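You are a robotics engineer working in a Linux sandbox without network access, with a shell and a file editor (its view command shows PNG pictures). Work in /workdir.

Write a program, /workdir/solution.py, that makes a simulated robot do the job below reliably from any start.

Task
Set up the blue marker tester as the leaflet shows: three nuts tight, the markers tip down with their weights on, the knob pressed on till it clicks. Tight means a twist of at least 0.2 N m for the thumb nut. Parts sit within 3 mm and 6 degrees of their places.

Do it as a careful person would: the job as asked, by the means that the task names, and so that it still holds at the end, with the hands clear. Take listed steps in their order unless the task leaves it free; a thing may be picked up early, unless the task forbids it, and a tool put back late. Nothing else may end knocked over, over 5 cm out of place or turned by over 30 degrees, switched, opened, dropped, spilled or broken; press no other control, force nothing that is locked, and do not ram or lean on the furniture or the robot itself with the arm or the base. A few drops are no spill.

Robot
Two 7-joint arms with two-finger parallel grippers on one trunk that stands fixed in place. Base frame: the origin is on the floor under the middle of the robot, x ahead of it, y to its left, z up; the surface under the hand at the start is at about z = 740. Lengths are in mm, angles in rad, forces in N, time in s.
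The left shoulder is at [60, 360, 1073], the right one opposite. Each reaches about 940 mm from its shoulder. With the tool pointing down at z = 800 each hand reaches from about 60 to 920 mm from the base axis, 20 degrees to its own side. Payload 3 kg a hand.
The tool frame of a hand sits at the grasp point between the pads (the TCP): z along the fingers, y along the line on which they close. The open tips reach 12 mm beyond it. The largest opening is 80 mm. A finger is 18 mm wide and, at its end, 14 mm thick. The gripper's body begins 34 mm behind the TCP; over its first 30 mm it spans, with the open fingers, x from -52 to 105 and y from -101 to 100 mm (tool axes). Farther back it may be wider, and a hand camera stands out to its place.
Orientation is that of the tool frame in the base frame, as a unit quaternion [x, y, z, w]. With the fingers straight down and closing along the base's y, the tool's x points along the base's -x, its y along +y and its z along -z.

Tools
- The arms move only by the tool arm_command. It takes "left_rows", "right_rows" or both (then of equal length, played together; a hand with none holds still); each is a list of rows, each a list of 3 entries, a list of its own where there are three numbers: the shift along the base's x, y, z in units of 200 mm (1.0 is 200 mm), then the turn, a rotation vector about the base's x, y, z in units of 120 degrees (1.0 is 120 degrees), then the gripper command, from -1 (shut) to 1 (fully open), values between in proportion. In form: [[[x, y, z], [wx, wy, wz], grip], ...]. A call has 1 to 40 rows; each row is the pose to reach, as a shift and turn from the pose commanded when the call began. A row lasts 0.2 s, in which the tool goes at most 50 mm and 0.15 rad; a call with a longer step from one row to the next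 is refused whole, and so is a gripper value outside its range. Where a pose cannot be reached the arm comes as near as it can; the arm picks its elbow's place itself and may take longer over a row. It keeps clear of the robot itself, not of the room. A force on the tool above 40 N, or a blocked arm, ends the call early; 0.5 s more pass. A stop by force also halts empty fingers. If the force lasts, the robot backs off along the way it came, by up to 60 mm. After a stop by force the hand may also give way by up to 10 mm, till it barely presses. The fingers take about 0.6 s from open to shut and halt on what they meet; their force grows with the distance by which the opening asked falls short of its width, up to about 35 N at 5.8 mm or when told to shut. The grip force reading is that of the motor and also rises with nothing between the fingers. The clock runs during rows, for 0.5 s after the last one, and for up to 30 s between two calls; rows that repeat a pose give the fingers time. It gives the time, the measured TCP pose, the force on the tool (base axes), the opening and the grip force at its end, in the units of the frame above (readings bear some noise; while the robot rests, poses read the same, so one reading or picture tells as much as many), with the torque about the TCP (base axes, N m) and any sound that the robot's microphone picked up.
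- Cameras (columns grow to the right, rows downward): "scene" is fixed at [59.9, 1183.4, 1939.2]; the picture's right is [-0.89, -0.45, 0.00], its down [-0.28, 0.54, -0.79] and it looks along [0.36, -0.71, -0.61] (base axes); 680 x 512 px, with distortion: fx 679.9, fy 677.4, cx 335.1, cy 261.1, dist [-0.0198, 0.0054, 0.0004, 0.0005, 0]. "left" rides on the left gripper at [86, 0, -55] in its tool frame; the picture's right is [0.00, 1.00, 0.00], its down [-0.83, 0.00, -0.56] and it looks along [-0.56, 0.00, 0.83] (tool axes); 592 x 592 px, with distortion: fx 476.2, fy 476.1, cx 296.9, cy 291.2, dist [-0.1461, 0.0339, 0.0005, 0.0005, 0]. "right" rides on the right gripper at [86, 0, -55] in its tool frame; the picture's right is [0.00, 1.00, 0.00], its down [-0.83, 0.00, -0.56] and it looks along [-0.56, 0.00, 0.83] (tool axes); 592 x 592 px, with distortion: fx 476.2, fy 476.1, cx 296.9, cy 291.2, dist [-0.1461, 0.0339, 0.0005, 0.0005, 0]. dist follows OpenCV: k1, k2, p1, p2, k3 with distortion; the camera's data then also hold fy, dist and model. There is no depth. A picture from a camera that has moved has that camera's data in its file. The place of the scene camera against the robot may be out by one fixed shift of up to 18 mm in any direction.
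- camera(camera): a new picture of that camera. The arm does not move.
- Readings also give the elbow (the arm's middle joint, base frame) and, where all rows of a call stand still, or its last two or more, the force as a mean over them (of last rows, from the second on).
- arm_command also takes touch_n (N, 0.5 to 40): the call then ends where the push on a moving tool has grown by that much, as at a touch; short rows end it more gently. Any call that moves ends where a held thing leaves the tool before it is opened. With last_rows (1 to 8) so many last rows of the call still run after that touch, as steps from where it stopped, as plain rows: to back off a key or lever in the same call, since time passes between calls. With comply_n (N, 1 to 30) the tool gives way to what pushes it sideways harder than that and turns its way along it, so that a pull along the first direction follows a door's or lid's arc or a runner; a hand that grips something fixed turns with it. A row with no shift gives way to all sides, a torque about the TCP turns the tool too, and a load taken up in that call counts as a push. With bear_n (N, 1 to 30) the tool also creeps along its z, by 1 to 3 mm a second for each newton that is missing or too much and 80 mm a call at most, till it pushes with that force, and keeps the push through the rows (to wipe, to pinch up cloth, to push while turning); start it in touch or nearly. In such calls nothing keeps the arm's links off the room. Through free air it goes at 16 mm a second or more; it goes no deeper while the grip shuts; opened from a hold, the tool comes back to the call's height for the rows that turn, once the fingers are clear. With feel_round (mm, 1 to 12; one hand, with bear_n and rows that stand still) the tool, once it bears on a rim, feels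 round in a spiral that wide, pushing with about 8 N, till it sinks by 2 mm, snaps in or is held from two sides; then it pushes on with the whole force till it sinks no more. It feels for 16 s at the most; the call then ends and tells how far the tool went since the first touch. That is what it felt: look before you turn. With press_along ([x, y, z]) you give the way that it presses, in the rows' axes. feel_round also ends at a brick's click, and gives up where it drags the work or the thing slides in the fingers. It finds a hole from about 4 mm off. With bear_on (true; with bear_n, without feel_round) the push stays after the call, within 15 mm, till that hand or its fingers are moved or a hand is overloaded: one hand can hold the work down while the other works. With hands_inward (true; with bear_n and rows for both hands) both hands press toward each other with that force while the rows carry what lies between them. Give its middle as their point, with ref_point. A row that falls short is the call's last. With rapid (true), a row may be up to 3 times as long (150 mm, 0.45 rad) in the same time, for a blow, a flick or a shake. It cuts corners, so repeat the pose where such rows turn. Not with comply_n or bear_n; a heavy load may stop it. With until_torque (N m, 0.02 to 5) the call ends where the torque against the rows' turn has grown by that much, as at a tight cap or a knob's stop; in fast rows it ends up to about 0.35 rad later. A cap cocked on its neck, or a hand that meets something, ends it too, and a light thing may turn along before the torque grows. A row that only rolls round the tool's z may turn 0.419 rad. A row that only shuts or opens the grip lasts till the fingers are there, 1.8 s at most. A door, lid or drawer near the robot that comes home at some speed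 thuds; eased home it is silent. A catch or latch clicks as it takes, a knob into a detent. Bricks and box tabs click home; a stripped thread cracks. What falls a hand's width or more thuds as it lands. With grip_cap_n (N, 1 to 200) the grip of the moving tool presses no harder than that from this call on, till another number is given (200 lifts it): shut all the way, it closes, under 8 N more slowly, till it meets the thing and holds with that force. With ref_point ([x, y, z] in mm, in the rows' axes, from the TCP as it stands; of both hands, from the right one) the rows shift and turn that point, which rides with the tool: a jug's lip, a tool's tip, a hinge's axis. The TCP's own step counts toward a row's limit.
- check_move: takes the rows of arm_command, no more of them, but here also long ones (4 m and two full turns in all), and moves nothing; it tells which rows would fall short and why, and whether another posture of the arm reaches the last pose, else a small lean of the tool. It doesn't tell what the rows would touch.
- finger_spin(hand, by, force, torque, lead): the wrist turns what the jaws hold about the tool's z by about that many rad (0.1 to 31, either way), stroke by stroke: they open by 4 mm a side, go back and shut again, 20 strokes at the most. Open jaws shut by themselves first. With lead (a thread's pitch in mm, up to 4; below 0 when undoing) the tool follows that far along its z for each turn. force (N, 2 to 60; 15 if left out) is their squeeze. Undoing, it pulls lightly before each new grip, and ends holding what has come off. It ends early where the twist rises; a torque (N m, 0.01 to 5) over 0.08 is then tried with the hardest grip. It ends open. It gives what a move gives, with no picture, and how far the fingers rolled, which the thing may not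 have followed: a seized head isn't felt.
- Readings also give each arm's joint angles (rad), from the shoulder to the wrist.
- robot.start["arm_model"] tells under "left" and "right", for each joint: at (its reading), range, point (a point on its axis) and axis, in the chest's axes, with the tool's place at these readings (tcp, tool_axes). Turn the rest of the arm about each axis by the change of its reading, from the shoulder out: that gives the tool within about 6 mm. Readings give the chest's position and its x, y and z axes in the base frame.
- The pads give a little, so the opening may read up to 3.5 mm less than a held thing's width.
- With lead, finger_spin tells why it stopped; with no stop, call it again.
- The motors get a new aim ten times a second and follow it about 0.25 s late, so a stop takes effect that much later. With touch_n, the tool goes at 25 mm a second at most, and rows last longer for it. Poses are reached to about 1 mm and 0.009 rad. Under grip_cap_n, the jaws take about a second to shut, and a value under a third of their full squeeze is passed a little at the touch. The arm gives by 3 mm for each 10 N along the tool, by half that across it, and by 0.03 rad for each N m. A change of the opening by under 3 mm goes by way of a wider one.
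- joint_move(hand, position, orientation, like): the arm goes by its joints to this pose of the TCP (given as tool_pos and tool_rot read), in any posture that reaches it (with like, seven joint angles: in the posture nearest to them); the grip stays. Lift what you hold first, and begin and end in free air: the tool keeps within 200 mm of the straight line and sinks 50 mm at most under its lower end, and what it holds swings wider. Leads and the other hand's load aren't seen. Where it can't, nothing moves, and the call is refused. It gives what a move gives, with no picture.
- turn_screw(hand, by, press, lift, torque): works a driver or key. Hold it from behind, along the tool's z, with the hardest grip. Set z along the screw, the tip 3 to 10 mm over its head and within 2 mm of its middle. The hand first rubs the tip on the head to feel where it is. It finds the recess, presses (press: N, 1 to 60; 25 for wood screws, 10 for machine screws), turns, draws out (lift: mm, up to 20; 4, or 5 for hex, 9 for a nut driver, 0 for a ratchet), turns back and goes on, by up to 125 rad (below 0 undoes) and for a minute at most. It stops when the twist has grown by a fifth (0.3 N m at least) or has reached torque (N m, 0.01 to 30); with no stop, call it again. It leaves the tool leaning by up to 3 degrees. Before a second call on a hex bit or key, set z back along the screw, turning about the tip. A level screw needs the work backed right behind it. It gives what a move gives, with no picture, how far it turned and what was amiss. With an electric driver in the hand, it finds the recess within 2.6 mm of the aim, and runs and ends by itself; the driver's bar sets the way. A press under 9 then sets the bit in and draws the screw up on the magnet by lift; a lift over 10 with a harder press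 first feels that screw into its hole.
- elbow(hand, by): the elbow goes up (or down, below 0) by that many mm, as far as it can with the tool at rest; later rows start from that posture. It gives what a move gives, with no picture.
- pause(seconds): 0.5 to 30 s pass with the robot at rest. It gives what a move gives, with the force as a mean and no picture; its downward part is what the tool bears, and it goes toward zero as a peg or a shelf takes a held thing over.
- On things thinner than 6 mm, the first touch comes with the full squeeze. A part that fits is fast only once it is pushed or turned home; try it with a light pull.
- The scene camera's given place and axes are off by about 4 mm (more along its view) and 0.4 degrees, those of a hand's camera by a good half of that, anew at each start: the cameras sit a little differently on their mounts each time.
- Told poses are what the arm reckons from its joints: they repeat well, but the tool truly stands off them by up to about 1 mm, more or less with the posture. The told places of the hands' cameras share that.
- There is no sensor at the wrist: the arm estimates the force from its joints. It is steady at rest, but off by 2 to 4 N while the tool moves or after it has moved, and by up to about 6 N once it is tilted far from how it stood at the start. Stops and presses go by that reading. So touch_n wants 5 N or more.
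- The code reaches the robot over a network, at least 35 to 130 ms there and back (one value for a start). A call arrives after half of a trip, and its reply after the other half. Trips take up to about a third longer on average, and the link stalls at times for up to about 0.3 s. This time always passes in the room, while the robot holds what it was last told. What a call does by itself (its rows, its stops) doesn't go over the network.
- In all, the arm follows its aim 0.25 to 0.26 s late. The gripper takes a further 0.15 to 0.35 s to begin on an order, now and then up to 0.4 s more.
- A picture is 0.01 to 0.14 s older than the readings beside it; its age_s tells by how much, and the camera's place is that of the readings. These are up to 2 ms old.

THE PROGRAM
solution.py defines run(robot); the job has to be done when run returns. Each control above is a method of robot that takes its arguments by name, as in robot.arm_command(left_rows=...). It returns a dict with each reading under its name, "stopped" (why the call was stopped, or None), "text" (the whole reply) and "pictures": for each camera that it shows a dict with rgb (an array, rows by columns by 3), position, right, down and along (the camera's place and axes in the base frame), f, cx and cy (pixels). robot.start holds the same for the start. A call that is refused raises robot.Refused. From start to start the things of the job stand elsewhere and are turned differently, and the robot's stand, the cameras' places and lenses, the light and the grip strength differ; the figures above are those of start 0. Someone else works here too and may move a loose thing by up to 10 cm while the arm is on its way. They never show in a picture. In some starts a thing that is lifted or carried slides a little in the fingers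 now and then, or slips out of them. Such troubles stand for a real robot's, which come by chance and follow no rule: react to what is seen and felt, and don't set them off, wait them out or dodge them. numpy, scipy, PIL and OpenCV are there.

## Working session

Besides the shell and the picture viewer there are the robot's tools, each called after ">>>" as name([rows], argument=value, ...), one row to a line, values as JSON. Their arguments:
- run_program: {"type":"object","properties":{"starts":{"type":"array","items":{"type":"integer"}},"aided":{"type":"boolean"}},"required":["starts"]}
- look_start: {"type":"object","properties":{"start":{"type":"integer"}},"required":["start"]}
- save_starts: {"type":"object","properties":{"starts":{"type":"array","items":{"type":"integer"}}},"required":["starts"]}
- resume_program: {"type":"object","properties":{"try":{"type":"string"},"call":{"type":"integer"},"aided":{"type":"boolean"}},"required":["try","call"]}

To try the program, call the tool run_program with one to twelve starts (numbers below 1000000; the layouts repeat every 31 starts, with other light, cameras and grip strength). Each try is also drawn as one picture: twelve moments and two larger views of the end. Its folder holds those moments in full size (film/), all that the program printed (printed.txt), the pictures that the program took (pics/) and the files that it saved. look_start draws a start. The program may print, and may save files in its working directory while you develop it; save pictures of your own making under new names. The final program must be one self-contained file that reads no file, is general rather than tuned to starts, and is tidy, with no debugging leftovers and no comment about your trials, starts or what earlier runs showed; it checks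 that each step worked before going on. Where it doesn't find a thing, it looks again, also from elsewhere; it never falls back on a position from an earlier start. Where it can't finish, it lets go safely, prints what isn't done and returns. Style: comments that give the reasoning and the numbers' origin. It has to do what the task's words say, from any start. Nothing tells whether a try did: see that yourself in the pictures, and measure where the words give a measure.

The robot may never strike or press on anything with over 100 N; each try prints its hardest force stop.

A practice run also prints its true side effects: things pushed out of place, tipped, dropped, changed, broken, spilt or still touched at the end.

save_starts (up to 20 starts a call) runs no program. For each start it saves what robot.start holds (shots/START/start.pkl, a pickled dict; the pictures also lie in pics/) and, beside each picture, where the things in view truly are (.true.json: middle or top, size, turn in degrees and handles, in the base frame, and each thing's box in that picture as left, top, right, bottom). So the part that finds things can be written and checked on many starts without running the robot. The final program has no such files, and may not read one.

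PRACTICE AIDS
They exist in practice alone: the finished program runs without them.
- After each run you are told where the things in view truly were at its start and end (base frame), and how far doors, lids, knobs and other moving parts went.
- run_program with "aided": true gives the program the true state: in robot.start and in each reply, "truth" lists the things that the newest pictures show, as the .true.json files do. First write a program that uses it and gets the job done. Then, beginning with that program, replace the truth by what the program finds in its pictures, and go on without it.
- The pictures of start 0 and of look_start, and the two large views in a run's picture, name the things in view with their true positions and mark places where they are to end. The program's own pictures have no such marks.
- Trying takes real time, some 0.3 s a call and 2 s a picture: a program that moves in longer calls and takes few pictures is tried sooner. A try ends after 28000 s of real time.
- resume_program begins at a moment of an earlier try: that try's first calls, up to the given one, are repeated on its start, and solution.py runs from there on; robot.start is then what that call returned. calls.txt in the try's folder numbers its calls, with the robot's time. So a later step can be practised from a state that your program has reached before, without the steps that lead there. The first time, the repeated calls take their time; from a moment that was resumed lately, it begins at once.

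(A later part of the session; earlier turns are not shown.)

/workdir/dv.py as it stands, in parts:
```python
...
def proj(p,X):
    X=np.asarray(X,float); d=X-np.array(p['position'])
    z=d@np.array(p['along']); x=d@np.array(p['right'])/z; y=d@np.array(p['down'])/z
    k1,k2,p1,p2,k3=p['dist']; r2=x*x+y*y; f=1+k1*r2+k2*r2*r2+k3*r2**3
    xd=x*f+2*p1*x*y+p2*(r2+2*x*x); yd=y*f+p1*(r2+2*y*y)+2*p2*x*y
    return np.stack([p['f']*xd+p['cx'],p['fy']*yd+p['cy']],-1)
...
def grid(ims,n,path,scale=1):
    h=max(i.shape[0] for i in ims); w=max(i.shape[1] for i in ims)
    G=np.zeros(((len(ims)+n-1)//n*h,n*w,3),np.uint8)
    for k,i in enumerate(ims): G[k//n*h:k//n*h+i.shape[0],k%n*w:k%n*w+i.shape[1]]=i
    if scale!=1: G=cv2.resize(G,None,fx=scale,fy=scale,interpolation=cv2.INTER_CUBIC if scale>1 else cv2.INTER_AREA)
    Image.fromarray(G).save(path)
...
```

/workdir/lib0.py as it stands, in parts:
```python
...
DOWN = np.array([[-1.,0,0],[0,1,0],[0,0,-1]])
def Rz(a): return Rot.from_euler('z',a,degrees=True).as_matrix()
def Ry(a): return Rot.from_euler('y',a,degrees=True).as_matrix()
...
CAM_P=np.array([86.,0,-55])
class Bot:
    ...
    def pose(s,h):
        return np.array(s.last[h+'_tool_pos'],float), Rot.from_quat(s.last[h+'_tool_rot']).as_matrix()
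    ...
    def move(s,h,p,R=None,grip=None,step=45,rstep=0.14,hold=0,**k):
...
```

View /workdir/v/m.png

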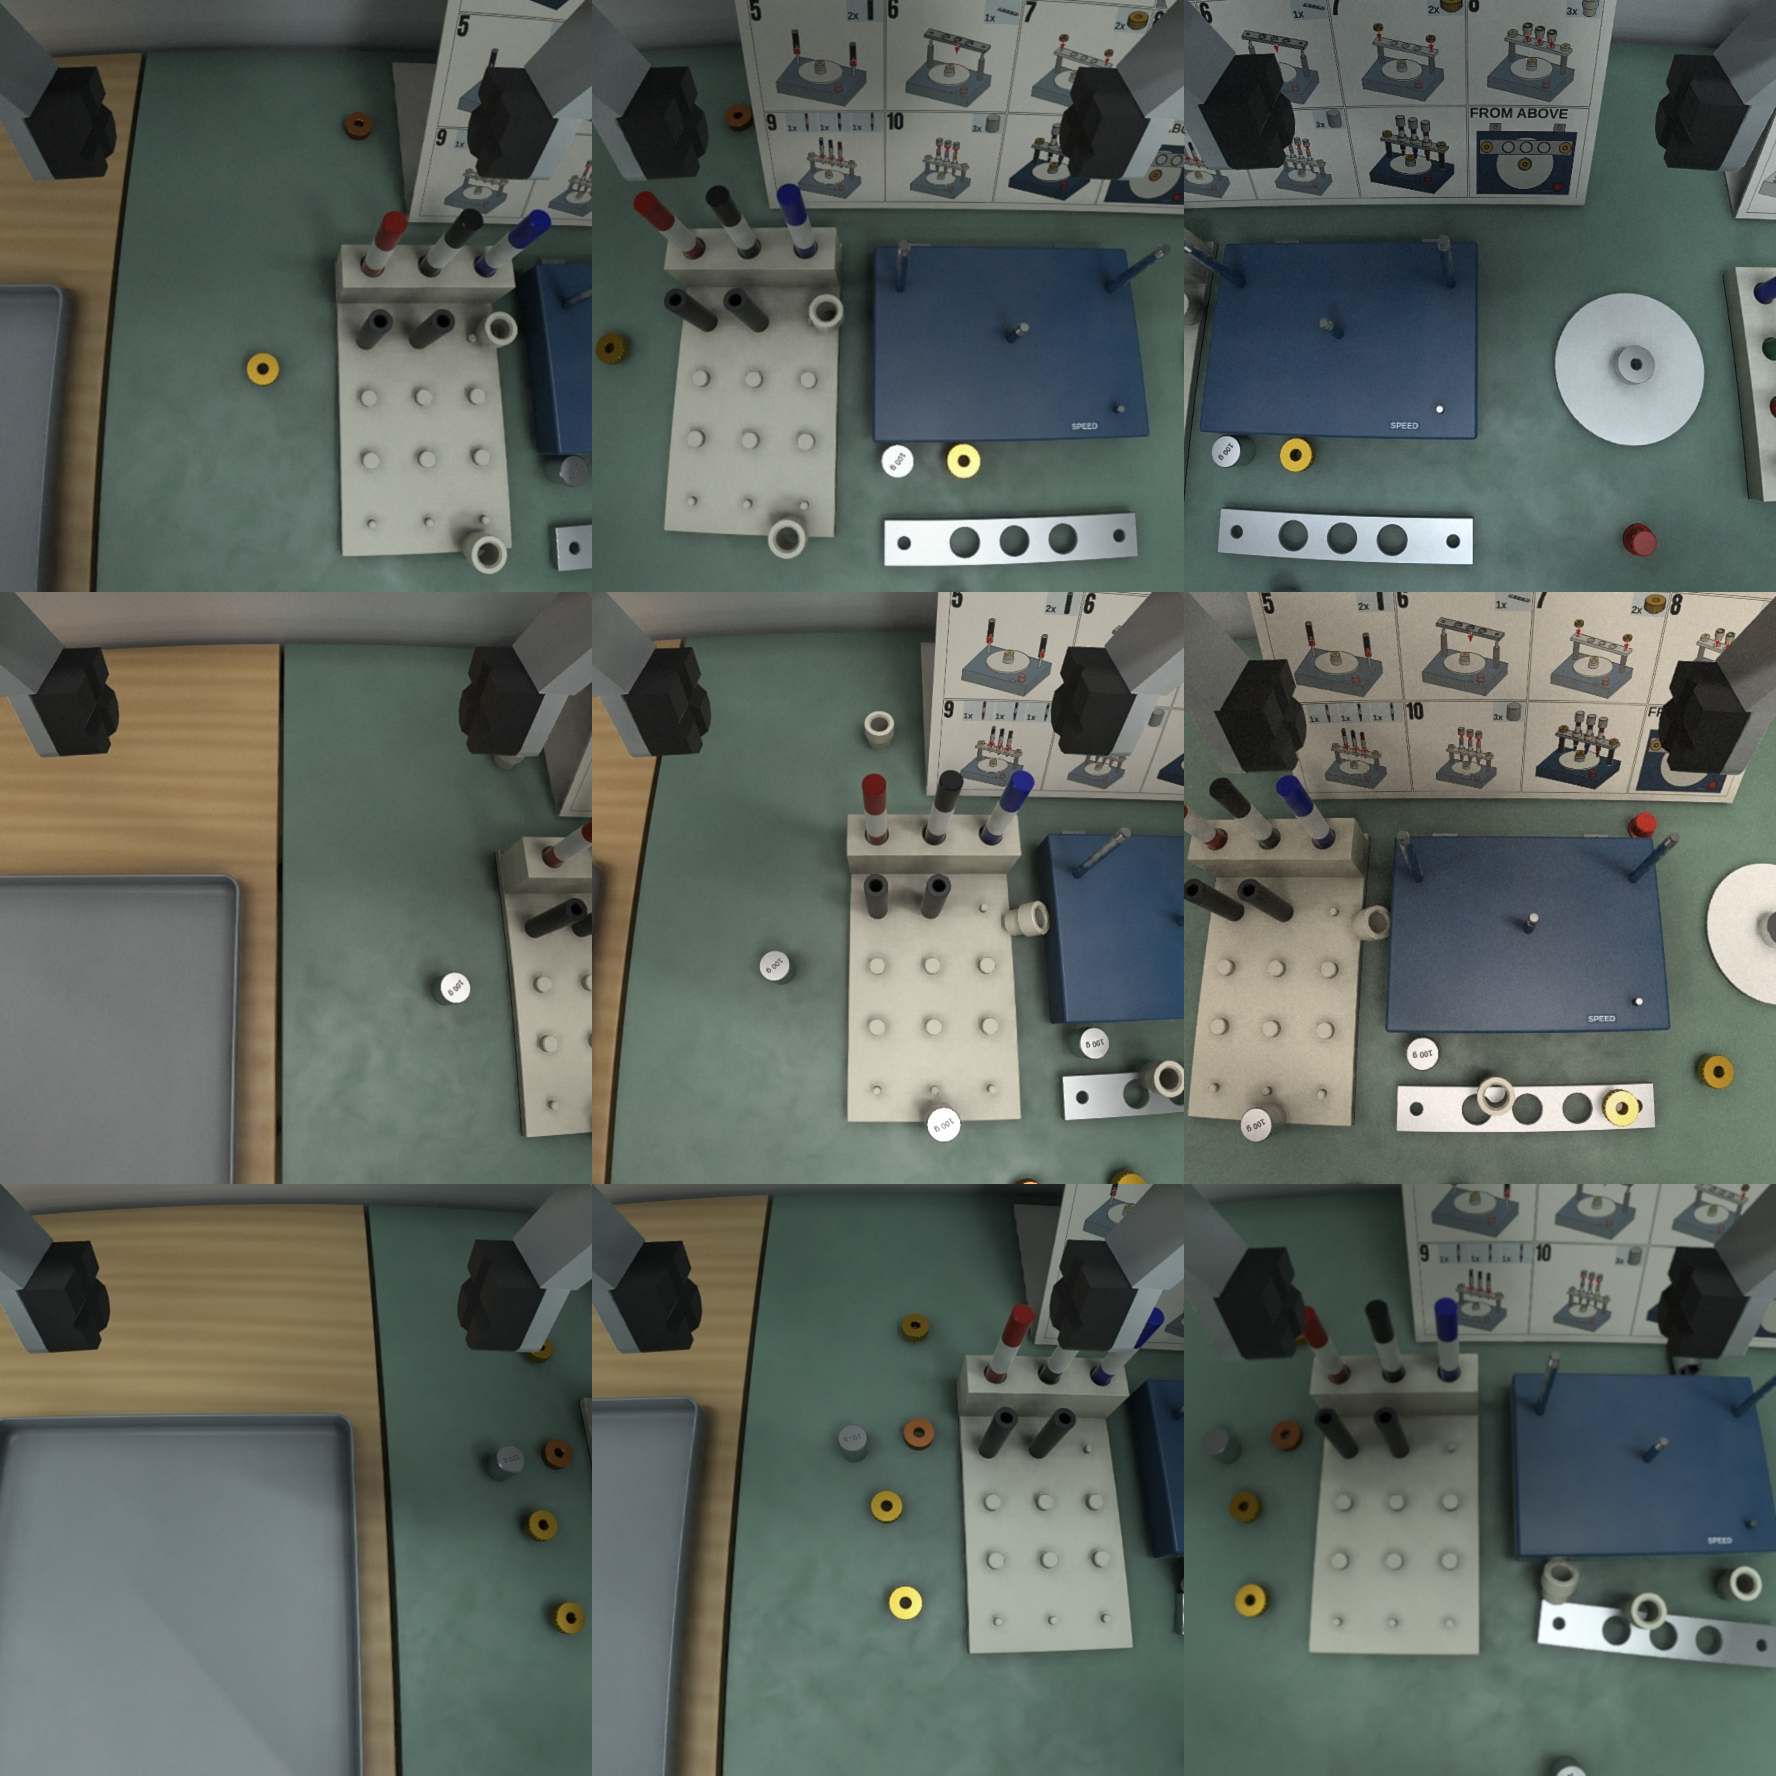

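```bash
cd /workdir; cat >> lib0.py <<'E'
def lookat(target,dist,pitch,yaw=0):
    R=Rz(yaw)@Ry(-pitch)@DOWN
    al=R@np.array([-0.5613,0,0.8277])
    return np.array(target,float)-al*dist-R@CAM_P,R
E
cat lib0.py > solution.py; cat >> solution.py <<'E'
import pickle
def run(robot):
    b=Bot(robot)
    out=[]
    def snap(h,tag):
        r=robot.camera(camera=h); p=r['pictures'][h]
        out.append(dict(tag=tag,hand=h,pic=p,state={k:v for k,v in b.last.items() if k!='pictures'}))
    def go(h,pr):
        r=b.move(h,*pr,hold=1)
        if 'reach' in r['text'] or r['stopped']: print(r['text'])
    # hand shape: right hand in the middle, left looks at it
    go('right',([480,-100,1000],DOWN))
    go('left',lookat([480,-100,1060],330,56,-90)); snap('left','hand_y')
    go('right',([480,-100,1000],Rz(90)@DOWN)); snap('left','hand_x')
    b.move('right',[480,-100,1000],Rz(90)@DOWN,grip=-0.2,hold=3); 
    go('left',lookat([480,-100,1000],230,56,-90)); snap('left','fing_x'); snap('right','own')
    go('right',([480,-100,1000],Rz(0)@DOWN)); snap('left','fing_y')
    go('right',([480,-100,1000],Rz(30)@DOWN)); snap('left','fing_30')
    b.move('right',[480,-100,1000],DOWN,grip=1,hold=3); 
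    go('left',([400,400,1063],DOWN))
    for yaw in (-40,0,40):
        go('right',lookat([750,-90,800],290,0,yaw)); snap('right','tester')
    go('right',lookat([740,-90,800],260,-30,0)); snap('right','tester')
    go('right',lookat([740,-90,800],300,25,0)); snap('right','tester')
    for t,d,n in [((611,-179,747),150,'nut'),((555,-91,755),150,'bush'),((509,-23,754),150,'wt'),((450,-262,750),150,'knob'),((535,-362,745),250,'bar'),((808,-327,750),230,'disc')]:
        for pitch,yaw in ((20,0),(-20,0),(5,70)):
            if n=='disc' and pitch<0: pitch=-5
            go('right',lookat(t,d+(25 if pitch<0 else 0),pitch,yaw)); snap('right',n)
        go('right',(b.pose('right')[0]*[1,1,0]+[0,0,920],DOWN))
    pickle.dump(out,open('geo.pkl','wb'))
E

```

```text
(no output)
```

>>> run_program(starts=[0])

```text
start 0: the program ran to its end; ended at 89 s after 67 calls; force stops 0; side effects: none; picture: runs/006_start0/film.png
truly, at the start (base frame, mm): thrust ring middle [668.0, 43.0, 752.0], turned -63.0 degrees; test disc middle [808.0, -327.0, 750.0], turned -86.0 degrees; pillar middle [770.0, 166.0, 785.0], turned -90.0 degrees; pillar middle [770.0, 120.0, 785.0], turned -90.0 degrees; bridge bar middle [535.0, -362.0, 745.0], turned 176.0 degrees; guide bush middle [555.0, -91.0, 755.0], turned 113.0 degrees; test marker middle [820.0, 118.0, 820.0], turned -90.0 degrees; load weight middle [877.0, 276.0, 754.0], turned 167.0 degrees; guide bush middle [815.0, 253.0, 755.0], turned 31.0 degrees; test marker middle [820.0, 72.0, 820.0], turned -90.0 degrees; load weight middle [604.0, 79.0, 764.0], turned -172.0 degrees; guide bush middle [553.0, 95.0, 755.0], turned 77.0 degrees; test marker middle [818.0, 166.0, 820.0], turned -90.0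 degrees; load weight middle [509.0, -23.0, 754.0], turned -52.0 degrees; thumb nut middle [595.0, 21.0, 747.0], turned -7.0 degrees; thumb nut middle [611.0, -179.0, 747.0], turned 131.0 degrees
truly, at the end (base frame, mm): thrust ring middle [668.0, 43.0, 752.0], turned -63.0 degrees; test disc middle [808.0, -327.0, 750.0], turned -86.0 degrees; pillar middle [770.0, 166.0, 785.0], turned -90.0 degrees; pillar middle [770.0, 120.0, 785.0], turned -90.0 degrees; bridge bar middle [535.0, -362.0, 745.0], turned 176.0 degrees; test marker middle [820.0, 118.0, 820.0], turned -90.0 degrees; load weight middle [877.0, 276.0, 754.0], turned 167.0 degrees; guide bush middle [815.0, 253.0, 755.0], turned 31.0 degrees; test marker middle [820.0, 72.0, 820.0], turned -90.0 degrees; test marker middle [818.0, 166.0, 820.0], turned -90.0 degrees; load weight middle [509.0, -23.0, 754.0], turned -52.0 degrees; thumb nut middle [473.0, 112.0, 747.0], turned -21.0 degrees; speed knob middle [470.0, -270.0, 749.0], turned 6.0 degrees; ink core middle [790.0, -454.0, 794.0], turned -90.0 degrees; ink core middle [740.0, -454.0, 794.0], turned -90.0 degrees; ink core middle [690.0, -454.0, 794.0], turned -90.0 degrees
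time: 29.1
left_tool_pos: [399.6, 400.5, 1062.9]
left_tool_rot: [0.003, 1.0, 0.001, 0.001]
left_contact_force: [0.5, 1.2, 0.9]
left_torque: [-0.09, 0.03, 0.07]
left_grip_width: 80.0
left_finger_force: 0.0
left_joint angles: [-0.136, -0.648, 0.017, 2.7, 0.01, 1.087, -0.133]
left_elbow: [-64.1, 342.0, 1375.0]
right_tool_pos: [739.2, -108.7, 974.9]
right_tool_rot: [-0.131, 0.977, 0.002, -0.166]
right_contact_force: [3.4, -1.7, 0.5]
right_torque: [0.23, 0.13, 0.04]
right_grip_width: 79.8
right_finger_force: 0.1
right_joint angles: [0.246, 1.082, 0.251, 0.588, -0.134, 1.808, 0.124]
right_elbow: [362.1, -262.8, 1150.8]
right hand out of reach, approached as far as the arm can: row 5 (row 5: the arm is stretched; short by 9.0 mm and 0.07 rad)
right joints allow a turn about the tool's z of: [1.92, -3.84]
chest position: [-0.1, 0.1, 1072.8]
chest axes: [[1.0, 0.0001, -0.0001], [-0.0001, 1.0, -0.0001], [0.0001, 0.0001, 1.0]]
```

```bash
cd /workdir; python3 -c "
from dv import *
S=pickle.load(open('runs/006_start0/geo.pkl','rb'))
grid([s['pic']['rgb'][::-1,::-1] for s in S[:6]],3,'v/m.png')
grid([s['pic']['rgb'][::-1,::-1] for s in S[6:11]],3,'v/m2.png')
grid([s['pic']['rgb'][::-1,::-1][196:396,196:396] for s in S[11:23]],6,'v/m3.png',1.5)
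"
```

```text
(no output)
```

View /workdir/v/m.png

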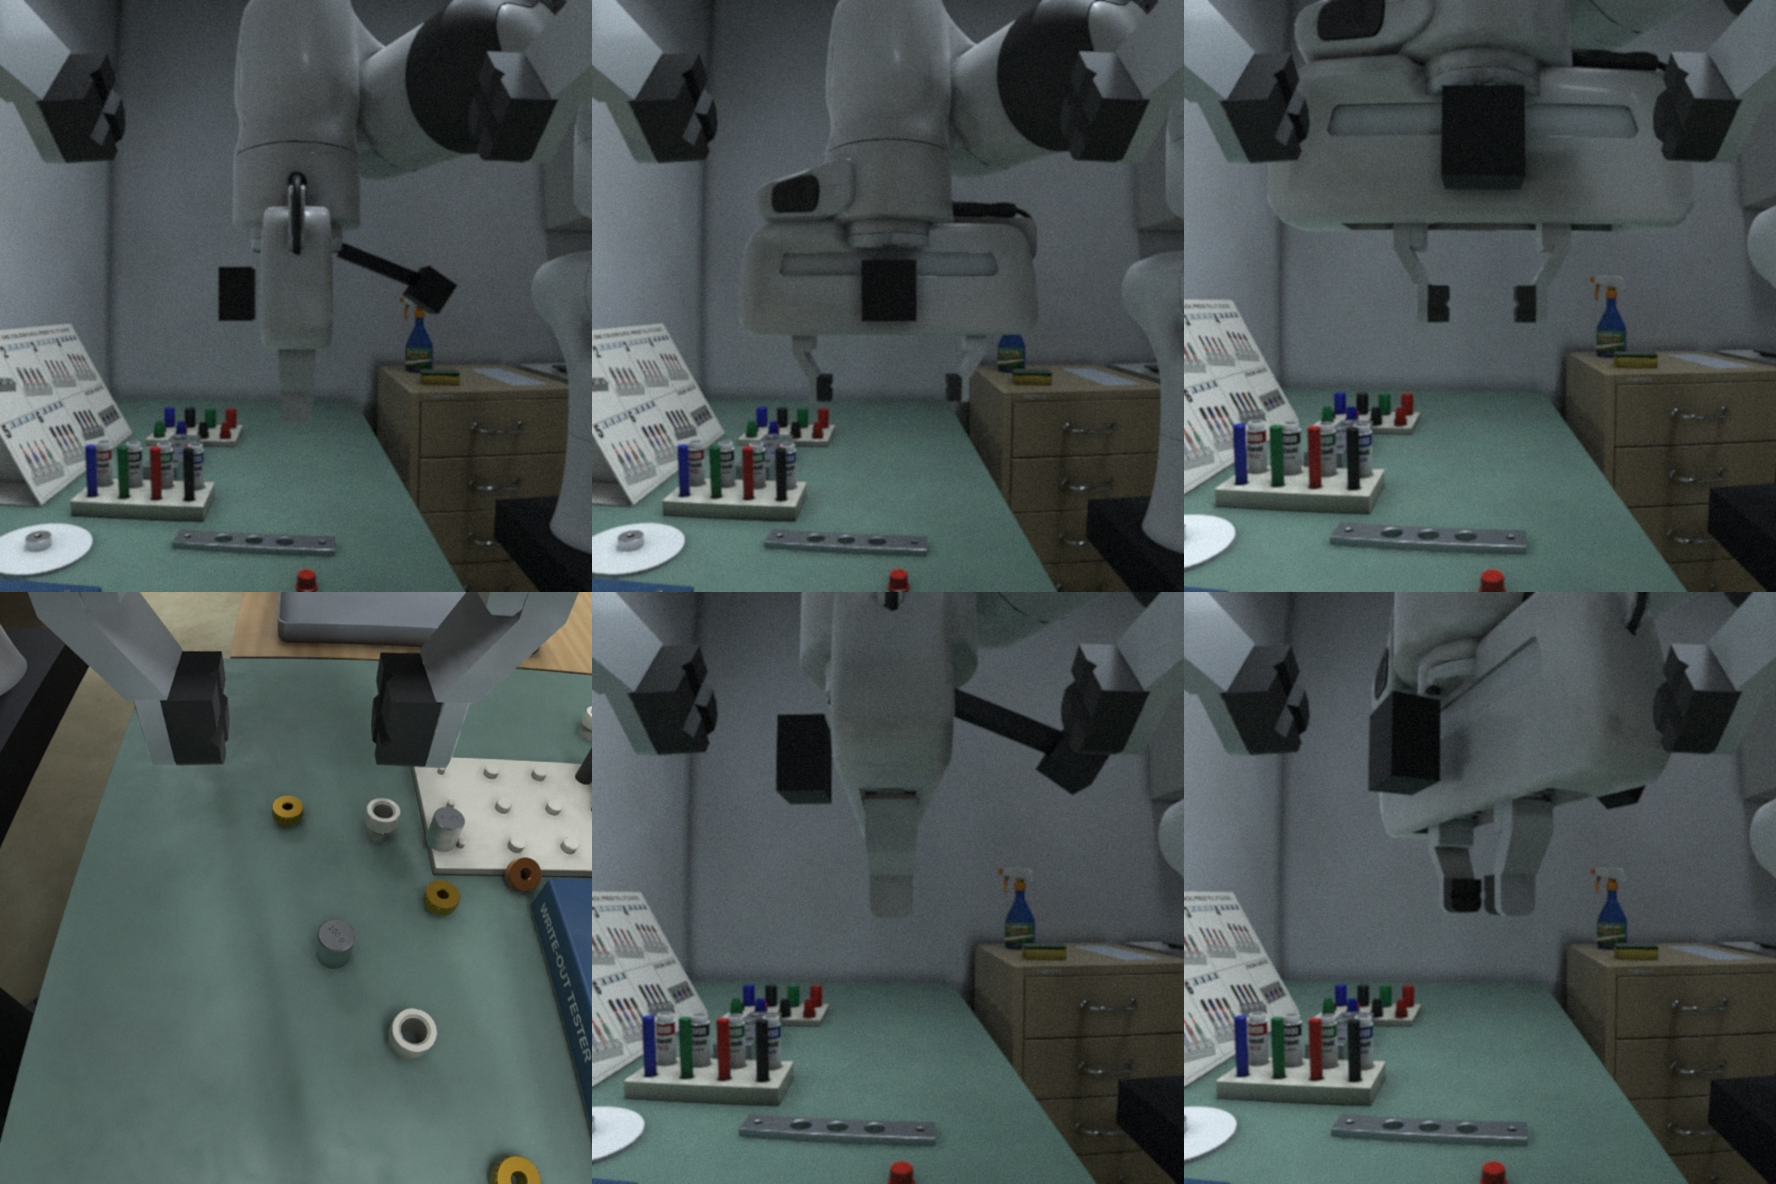

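View /workdir/v/m2.png

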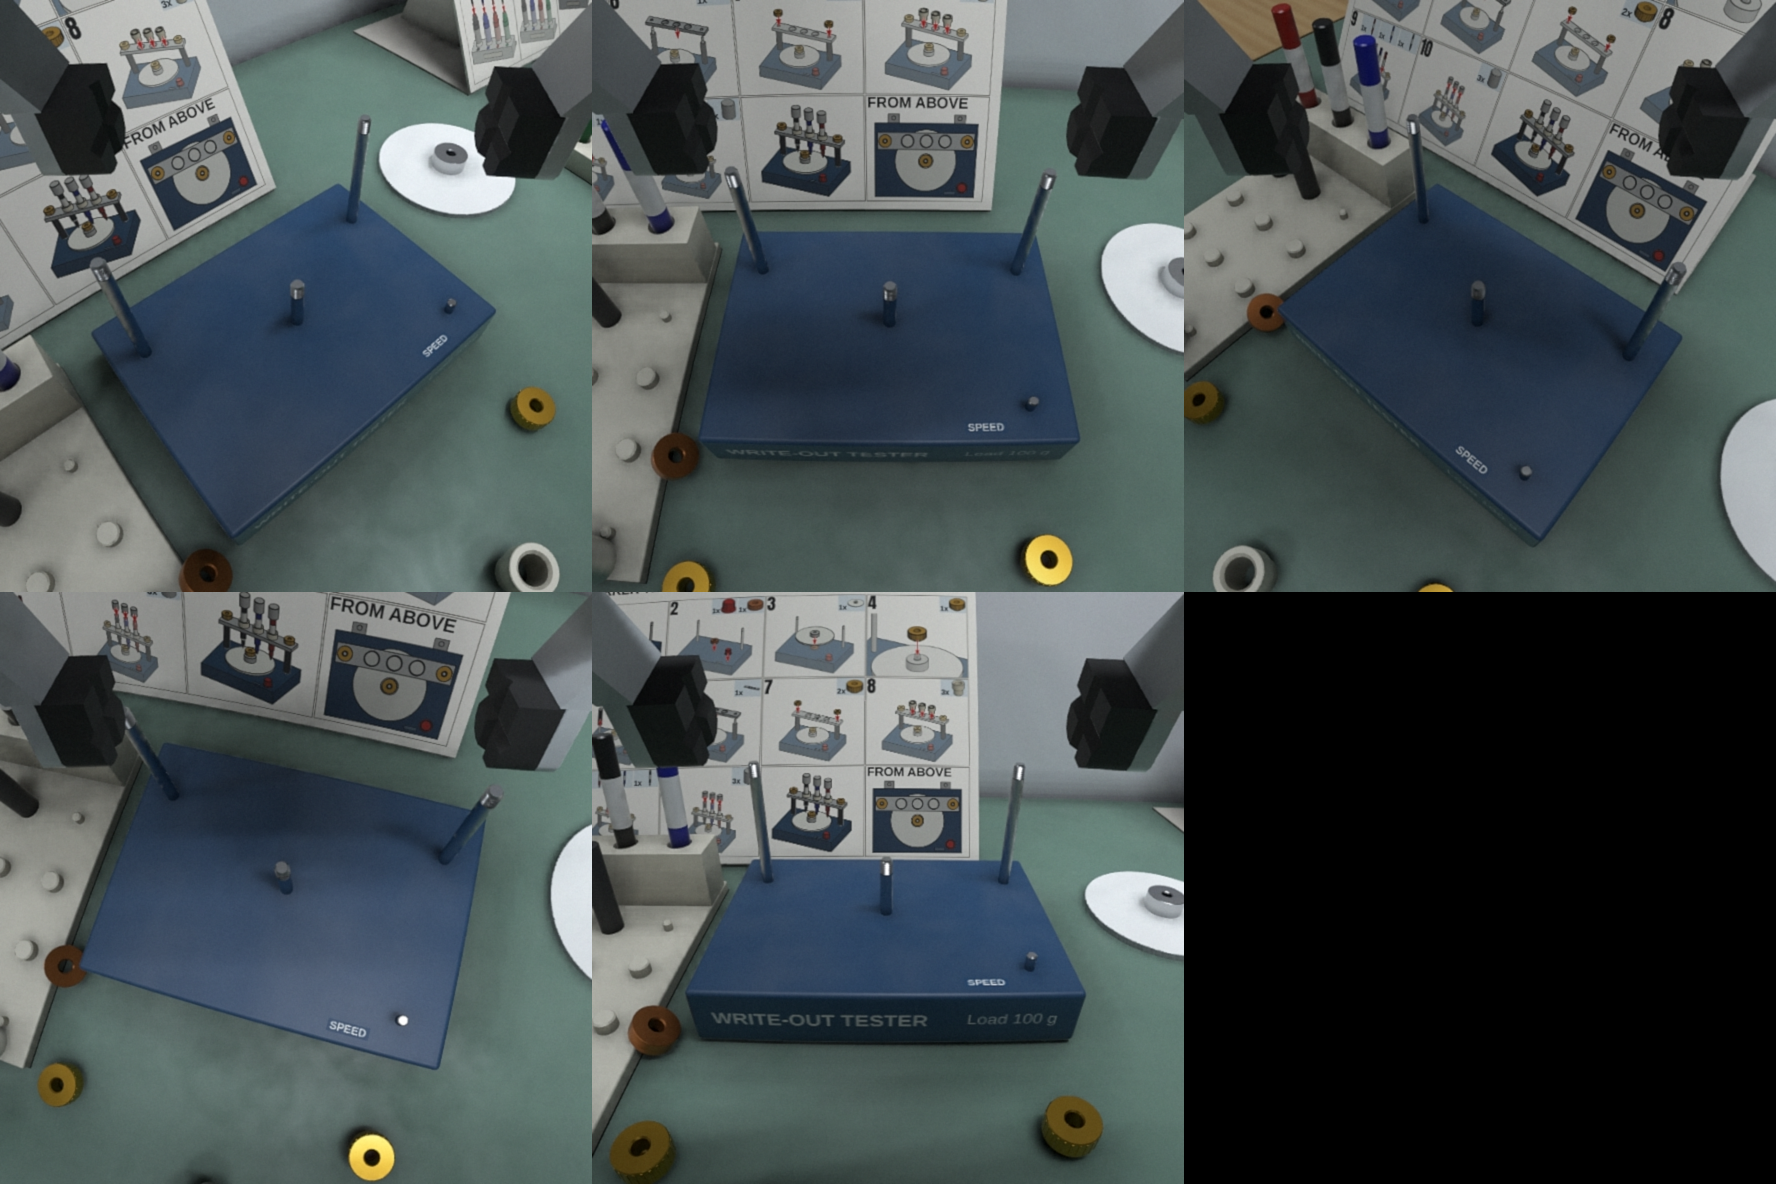

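View /workdir/v/m3.png

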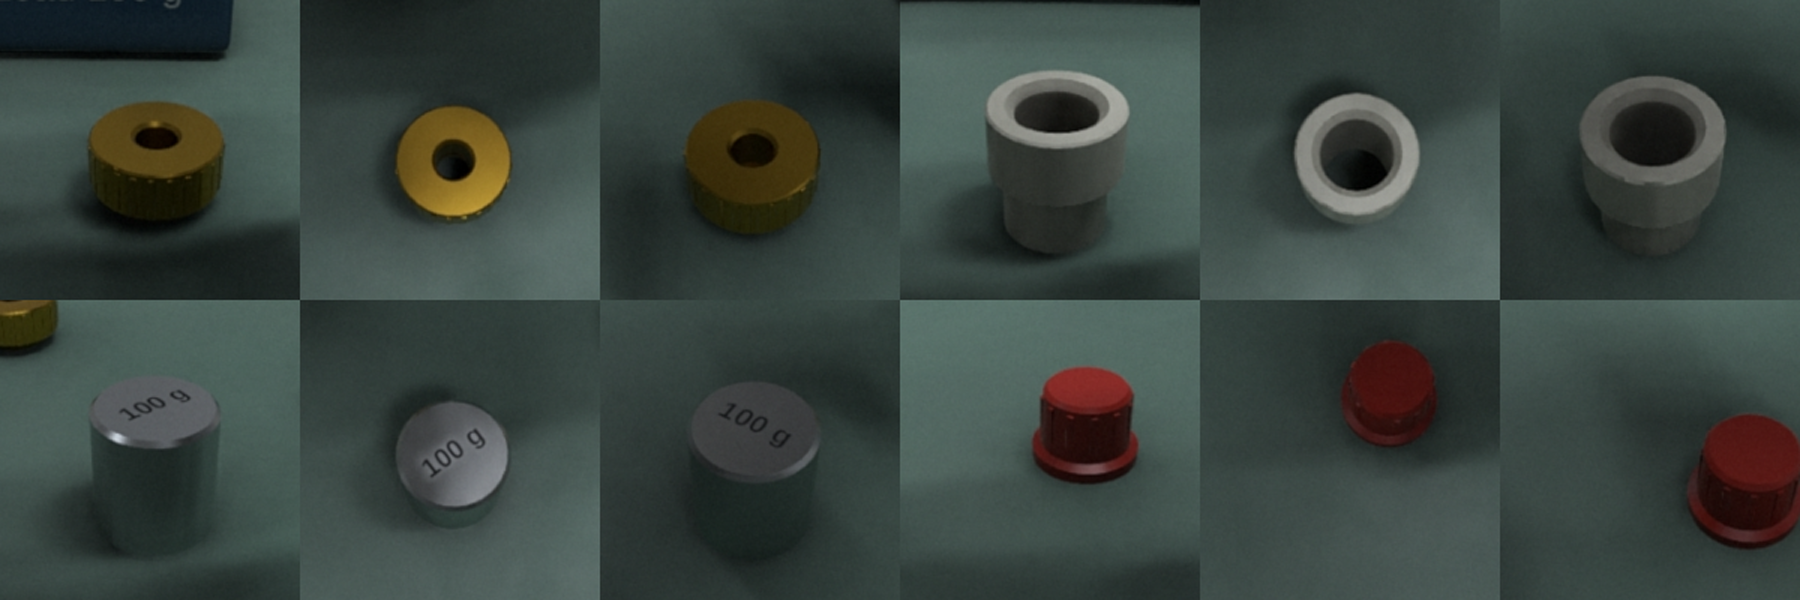

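```bash
cd /workdir; cat >> dv.py <<'E'
from scipy.spatial.transform import Rotation as Rot
def rect(p,o,u,v,ur,vr,s=0.25,gr=10,gain=1.0):
    us=np.arange(ur[0],ur[1],s); vs=np.arange(vr[0],vr[1],s)
    X=np.array(o,float)+us[None,:,None]*np.array(u,float)+vs[:,None,None]*np.array(v,float)
    uv=proj(p,X).astype(np.float32)
    im=cv2.remap(p['rgb'],uv[...,0],uv[...,1],cv2.INTER_CUBIC)
    im=np.clip(im*gain,0,255).astype(np.uint8)
    if gr:
        for a in np.arange(np.ceil(ur[0]/gr)*gr,ur[1],gr):
            c=int(round((a-ur[0])/s)); im[::4,min(c,im.shape[1]-1)]=(255,255,0); cv2.putText(im,f'{a:.0f}',(c+1,10),0,0.35,(255,255,255))
        for a in np.arange(np.ceil(vr[0]/gr)*gr,vr[1],gr):
            c=int(round((a-vr[0])/s)); im[min(c,im.shape[0]-1),::4]=(255,255,0); cv2.putText(im,f'{a:.0f}',(0,c-1),0,0.35,(255,255,255))
    return im
E
python3 -c "
from dv import *
S=pickle.load(open('runs/006_start0/geo.pkl','rb'))
def tool(s):
    return np.array(s['state']['right_tool_pos']),Rot.from_quat(s['state']['right_tool_rot']).as_matrix()
p,R=tool(S[0]); a=rect(S[0]['pic'],p,R[:,0],R[:,2],(-70,130),(-190,20),0.3,10,1.7)
p,R=tool(S[1]); b=rect(S[1]['pic'],p,R[:,1],R[:,2],(-115,115),(-190,20),0.3,10,1.7)
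p,R=tool(S[2]); c=rect(S[2]['pic'],p-R[:,0]*0,R[:,1],R[:,2],(-50,50),(-50,20),0.14,5,1.7); print(S[2]['state']['right_grip_width'])
p,R=tool(S[4]); d=rect(S[4]['pic'],p+R[:,1]*25,R[:,0],R[:,2],(-50,50),(-50,20),0.14,5,1.7)
grid([a,b,c,d],2,'v/m.png')
"
```

```text
31.9
```

View /workdir/v/m.png

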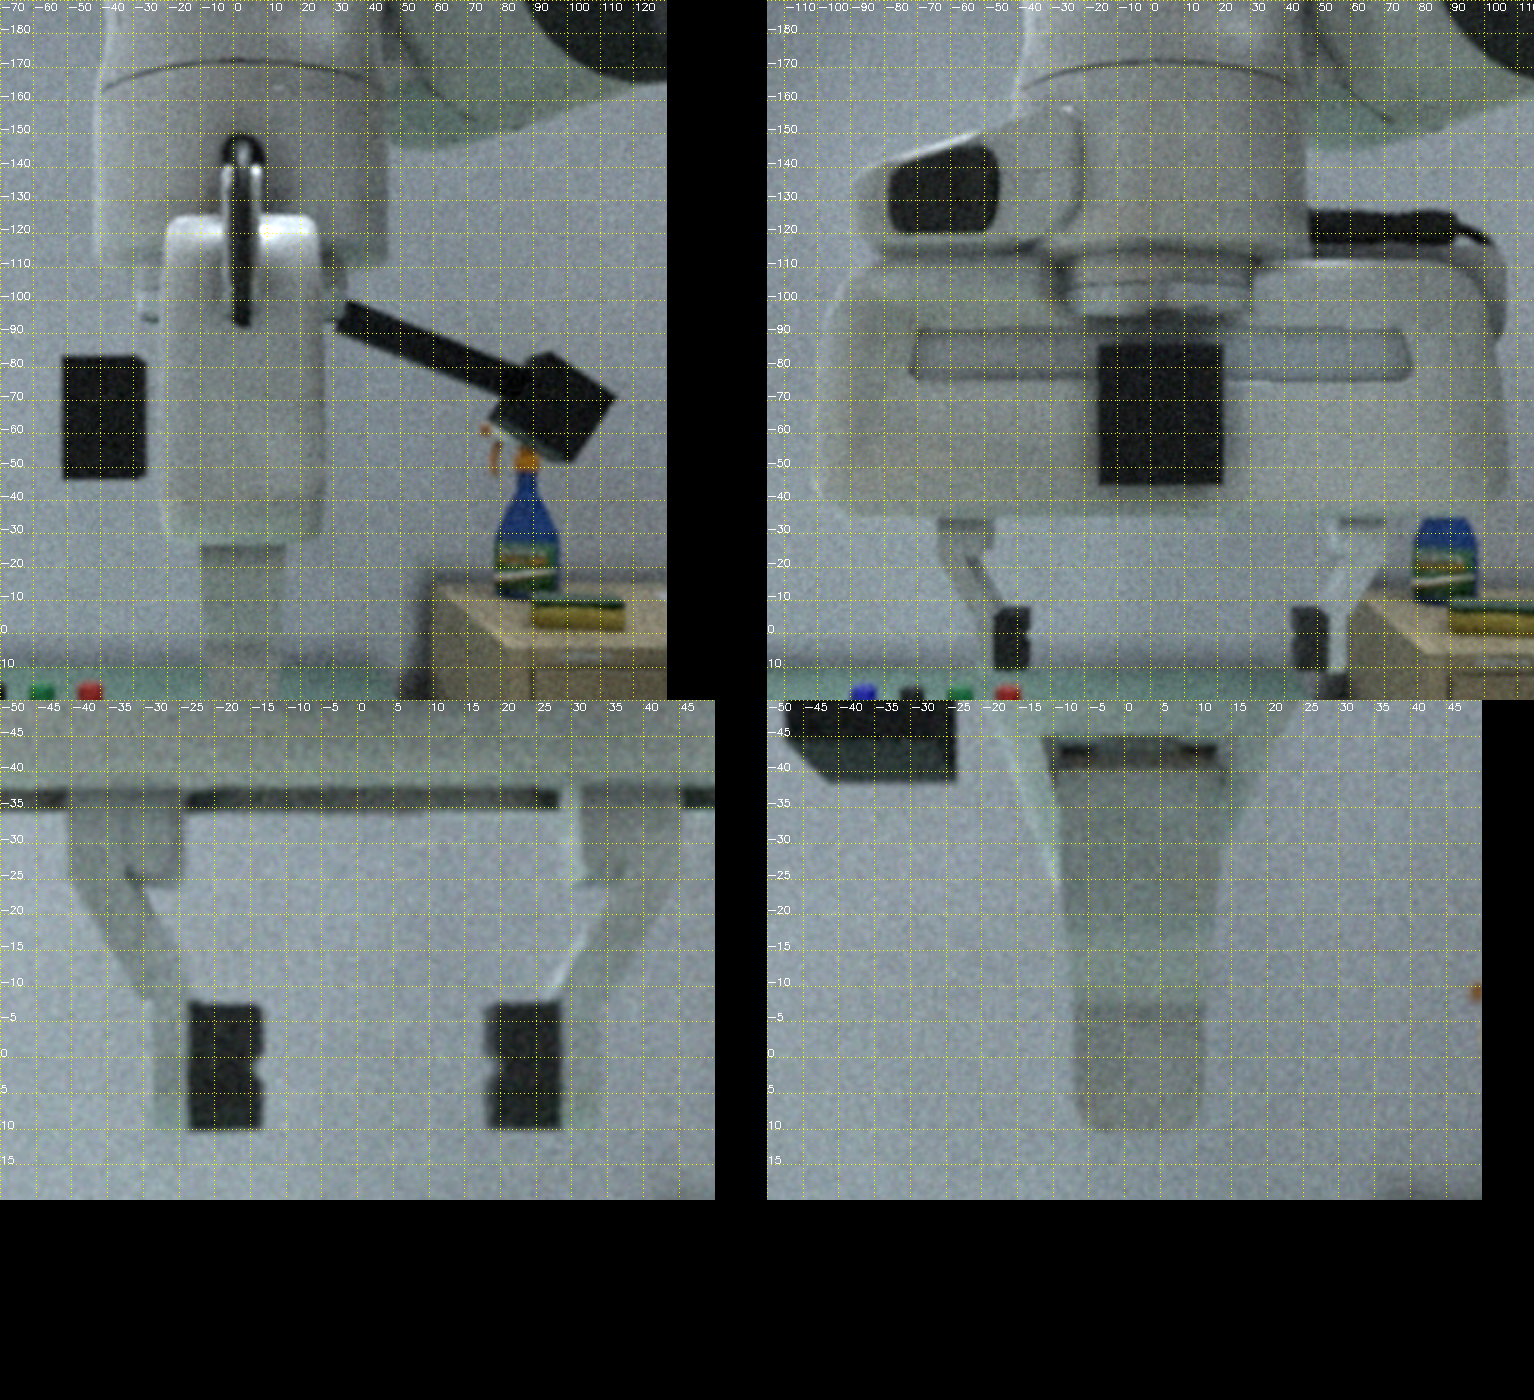

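```bash
cd /workdir; cat >> dv.py <<'E'
def ray(p,uv):
    K=np.array([[p['f'],0,p['cx']],[0,p['fy'],p['cy']],[0,0,1]])
    n=cv2.undistortPointsIter(np.array([[uv]],float),K,np.array(p['dist'],float),None,None,(3,30,1e-9))[0,0]
    d=n[0]*np.array(p['right'])+n[1]*np.array(p['down'])+np.array(p['along']); return d/np.linalg.norm(d)
def tri(obs):
    A=np.zeros((3,3));b=np.zeros(3)
    for p,uv in obs:
        d=ray(p,uv);M=np.eye(3)-np.outer(d,d);A+=M;b+=M@np.array(p['position'])
    return np.linalg.solve(A,b)
E
python3 -c "
from dv import *
S=pickle.load(open('runs/006_start0/geo.pkl','rb'))
P=[s['pic'] for s in S[6:11]]
def T(*pts):
    o=[]
    for (x,y) in pts:
        k=x//592+3*(y//592); o.append((P[k],(591-x%592,591-y%592)))
    return tri(o).round(1)
print('FL',T((232,538),(699,440),(1280,311),(80,968),(687,993)))
print('FR',T((495,311),(1079,439),(1535,545),(438,1068),(1085,993)))
print('BL',T((93,334),(743,233),(1437,185),(165,744),(753,860)))
print('BR',T((339,184),(1036,234),(1681,335),(485,815),(1019,861)))
print('studL top',T((98,263),(731,173),(1413,119),(754,765)))
print('studR top',T((365,119),(1049,174),(1678,269),(493,794),(1020,767)))
print('spin top',T((297,285),(890,287),(1478,287),(282,869),(887,860)))
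print('shaft top',T((451,302),(1033,401),(1526,470),(403,1020),(1032,955)))
a=rect(P[4],(800,0,0),(0,-1,0),(0,0,-1),(-30,210),(-890,-760),0.25,10,1.5)
b=rect(P[3],(0,0,776),(0,-1,0),(-1,0,0),(-30,210),(-850,-650),0.25,10,1.5)
c=rect(S[24]['pic'],(0,0,750),(-1,0,0),(0,1,0),(-650,-420),(-400,-330),0.25,10,1.5)
d=rect(S[26]['pic'],(808,0,0),(0,-1,0),(0,0,-1),(250,400),(-790,-700),0.16,10,1.2)
im=np.zeros((1400,1920,3),np.uint8)
im[:a.shape[0],:960]=a; im[:b.shape[0],960:]=b; im[530:530+c.shape[0],:c.shape[1]]=c; im[830:830+d.shape[0],:d.shape[1]]=d
e=S[26]['pic']['rgb'][::-1,::-1]; im[805:805+592,1000:1592]=e
Image.fromarray(im).save('v/m.png')
"
```

```text
FL [669.8  18.1 776.4]
FR [ 668.1 -200.1  777.5]
BL [828.   17.5 777.1]
BR [ 826.1 -201.4  778.1]
studL top [792.5  -3.4 867.1]
studR top [ 790.2 -180.8  867. ]
spin top [748.6 -91.9 817.5]
shaft top [ 690.  -173.8  787.7]
```

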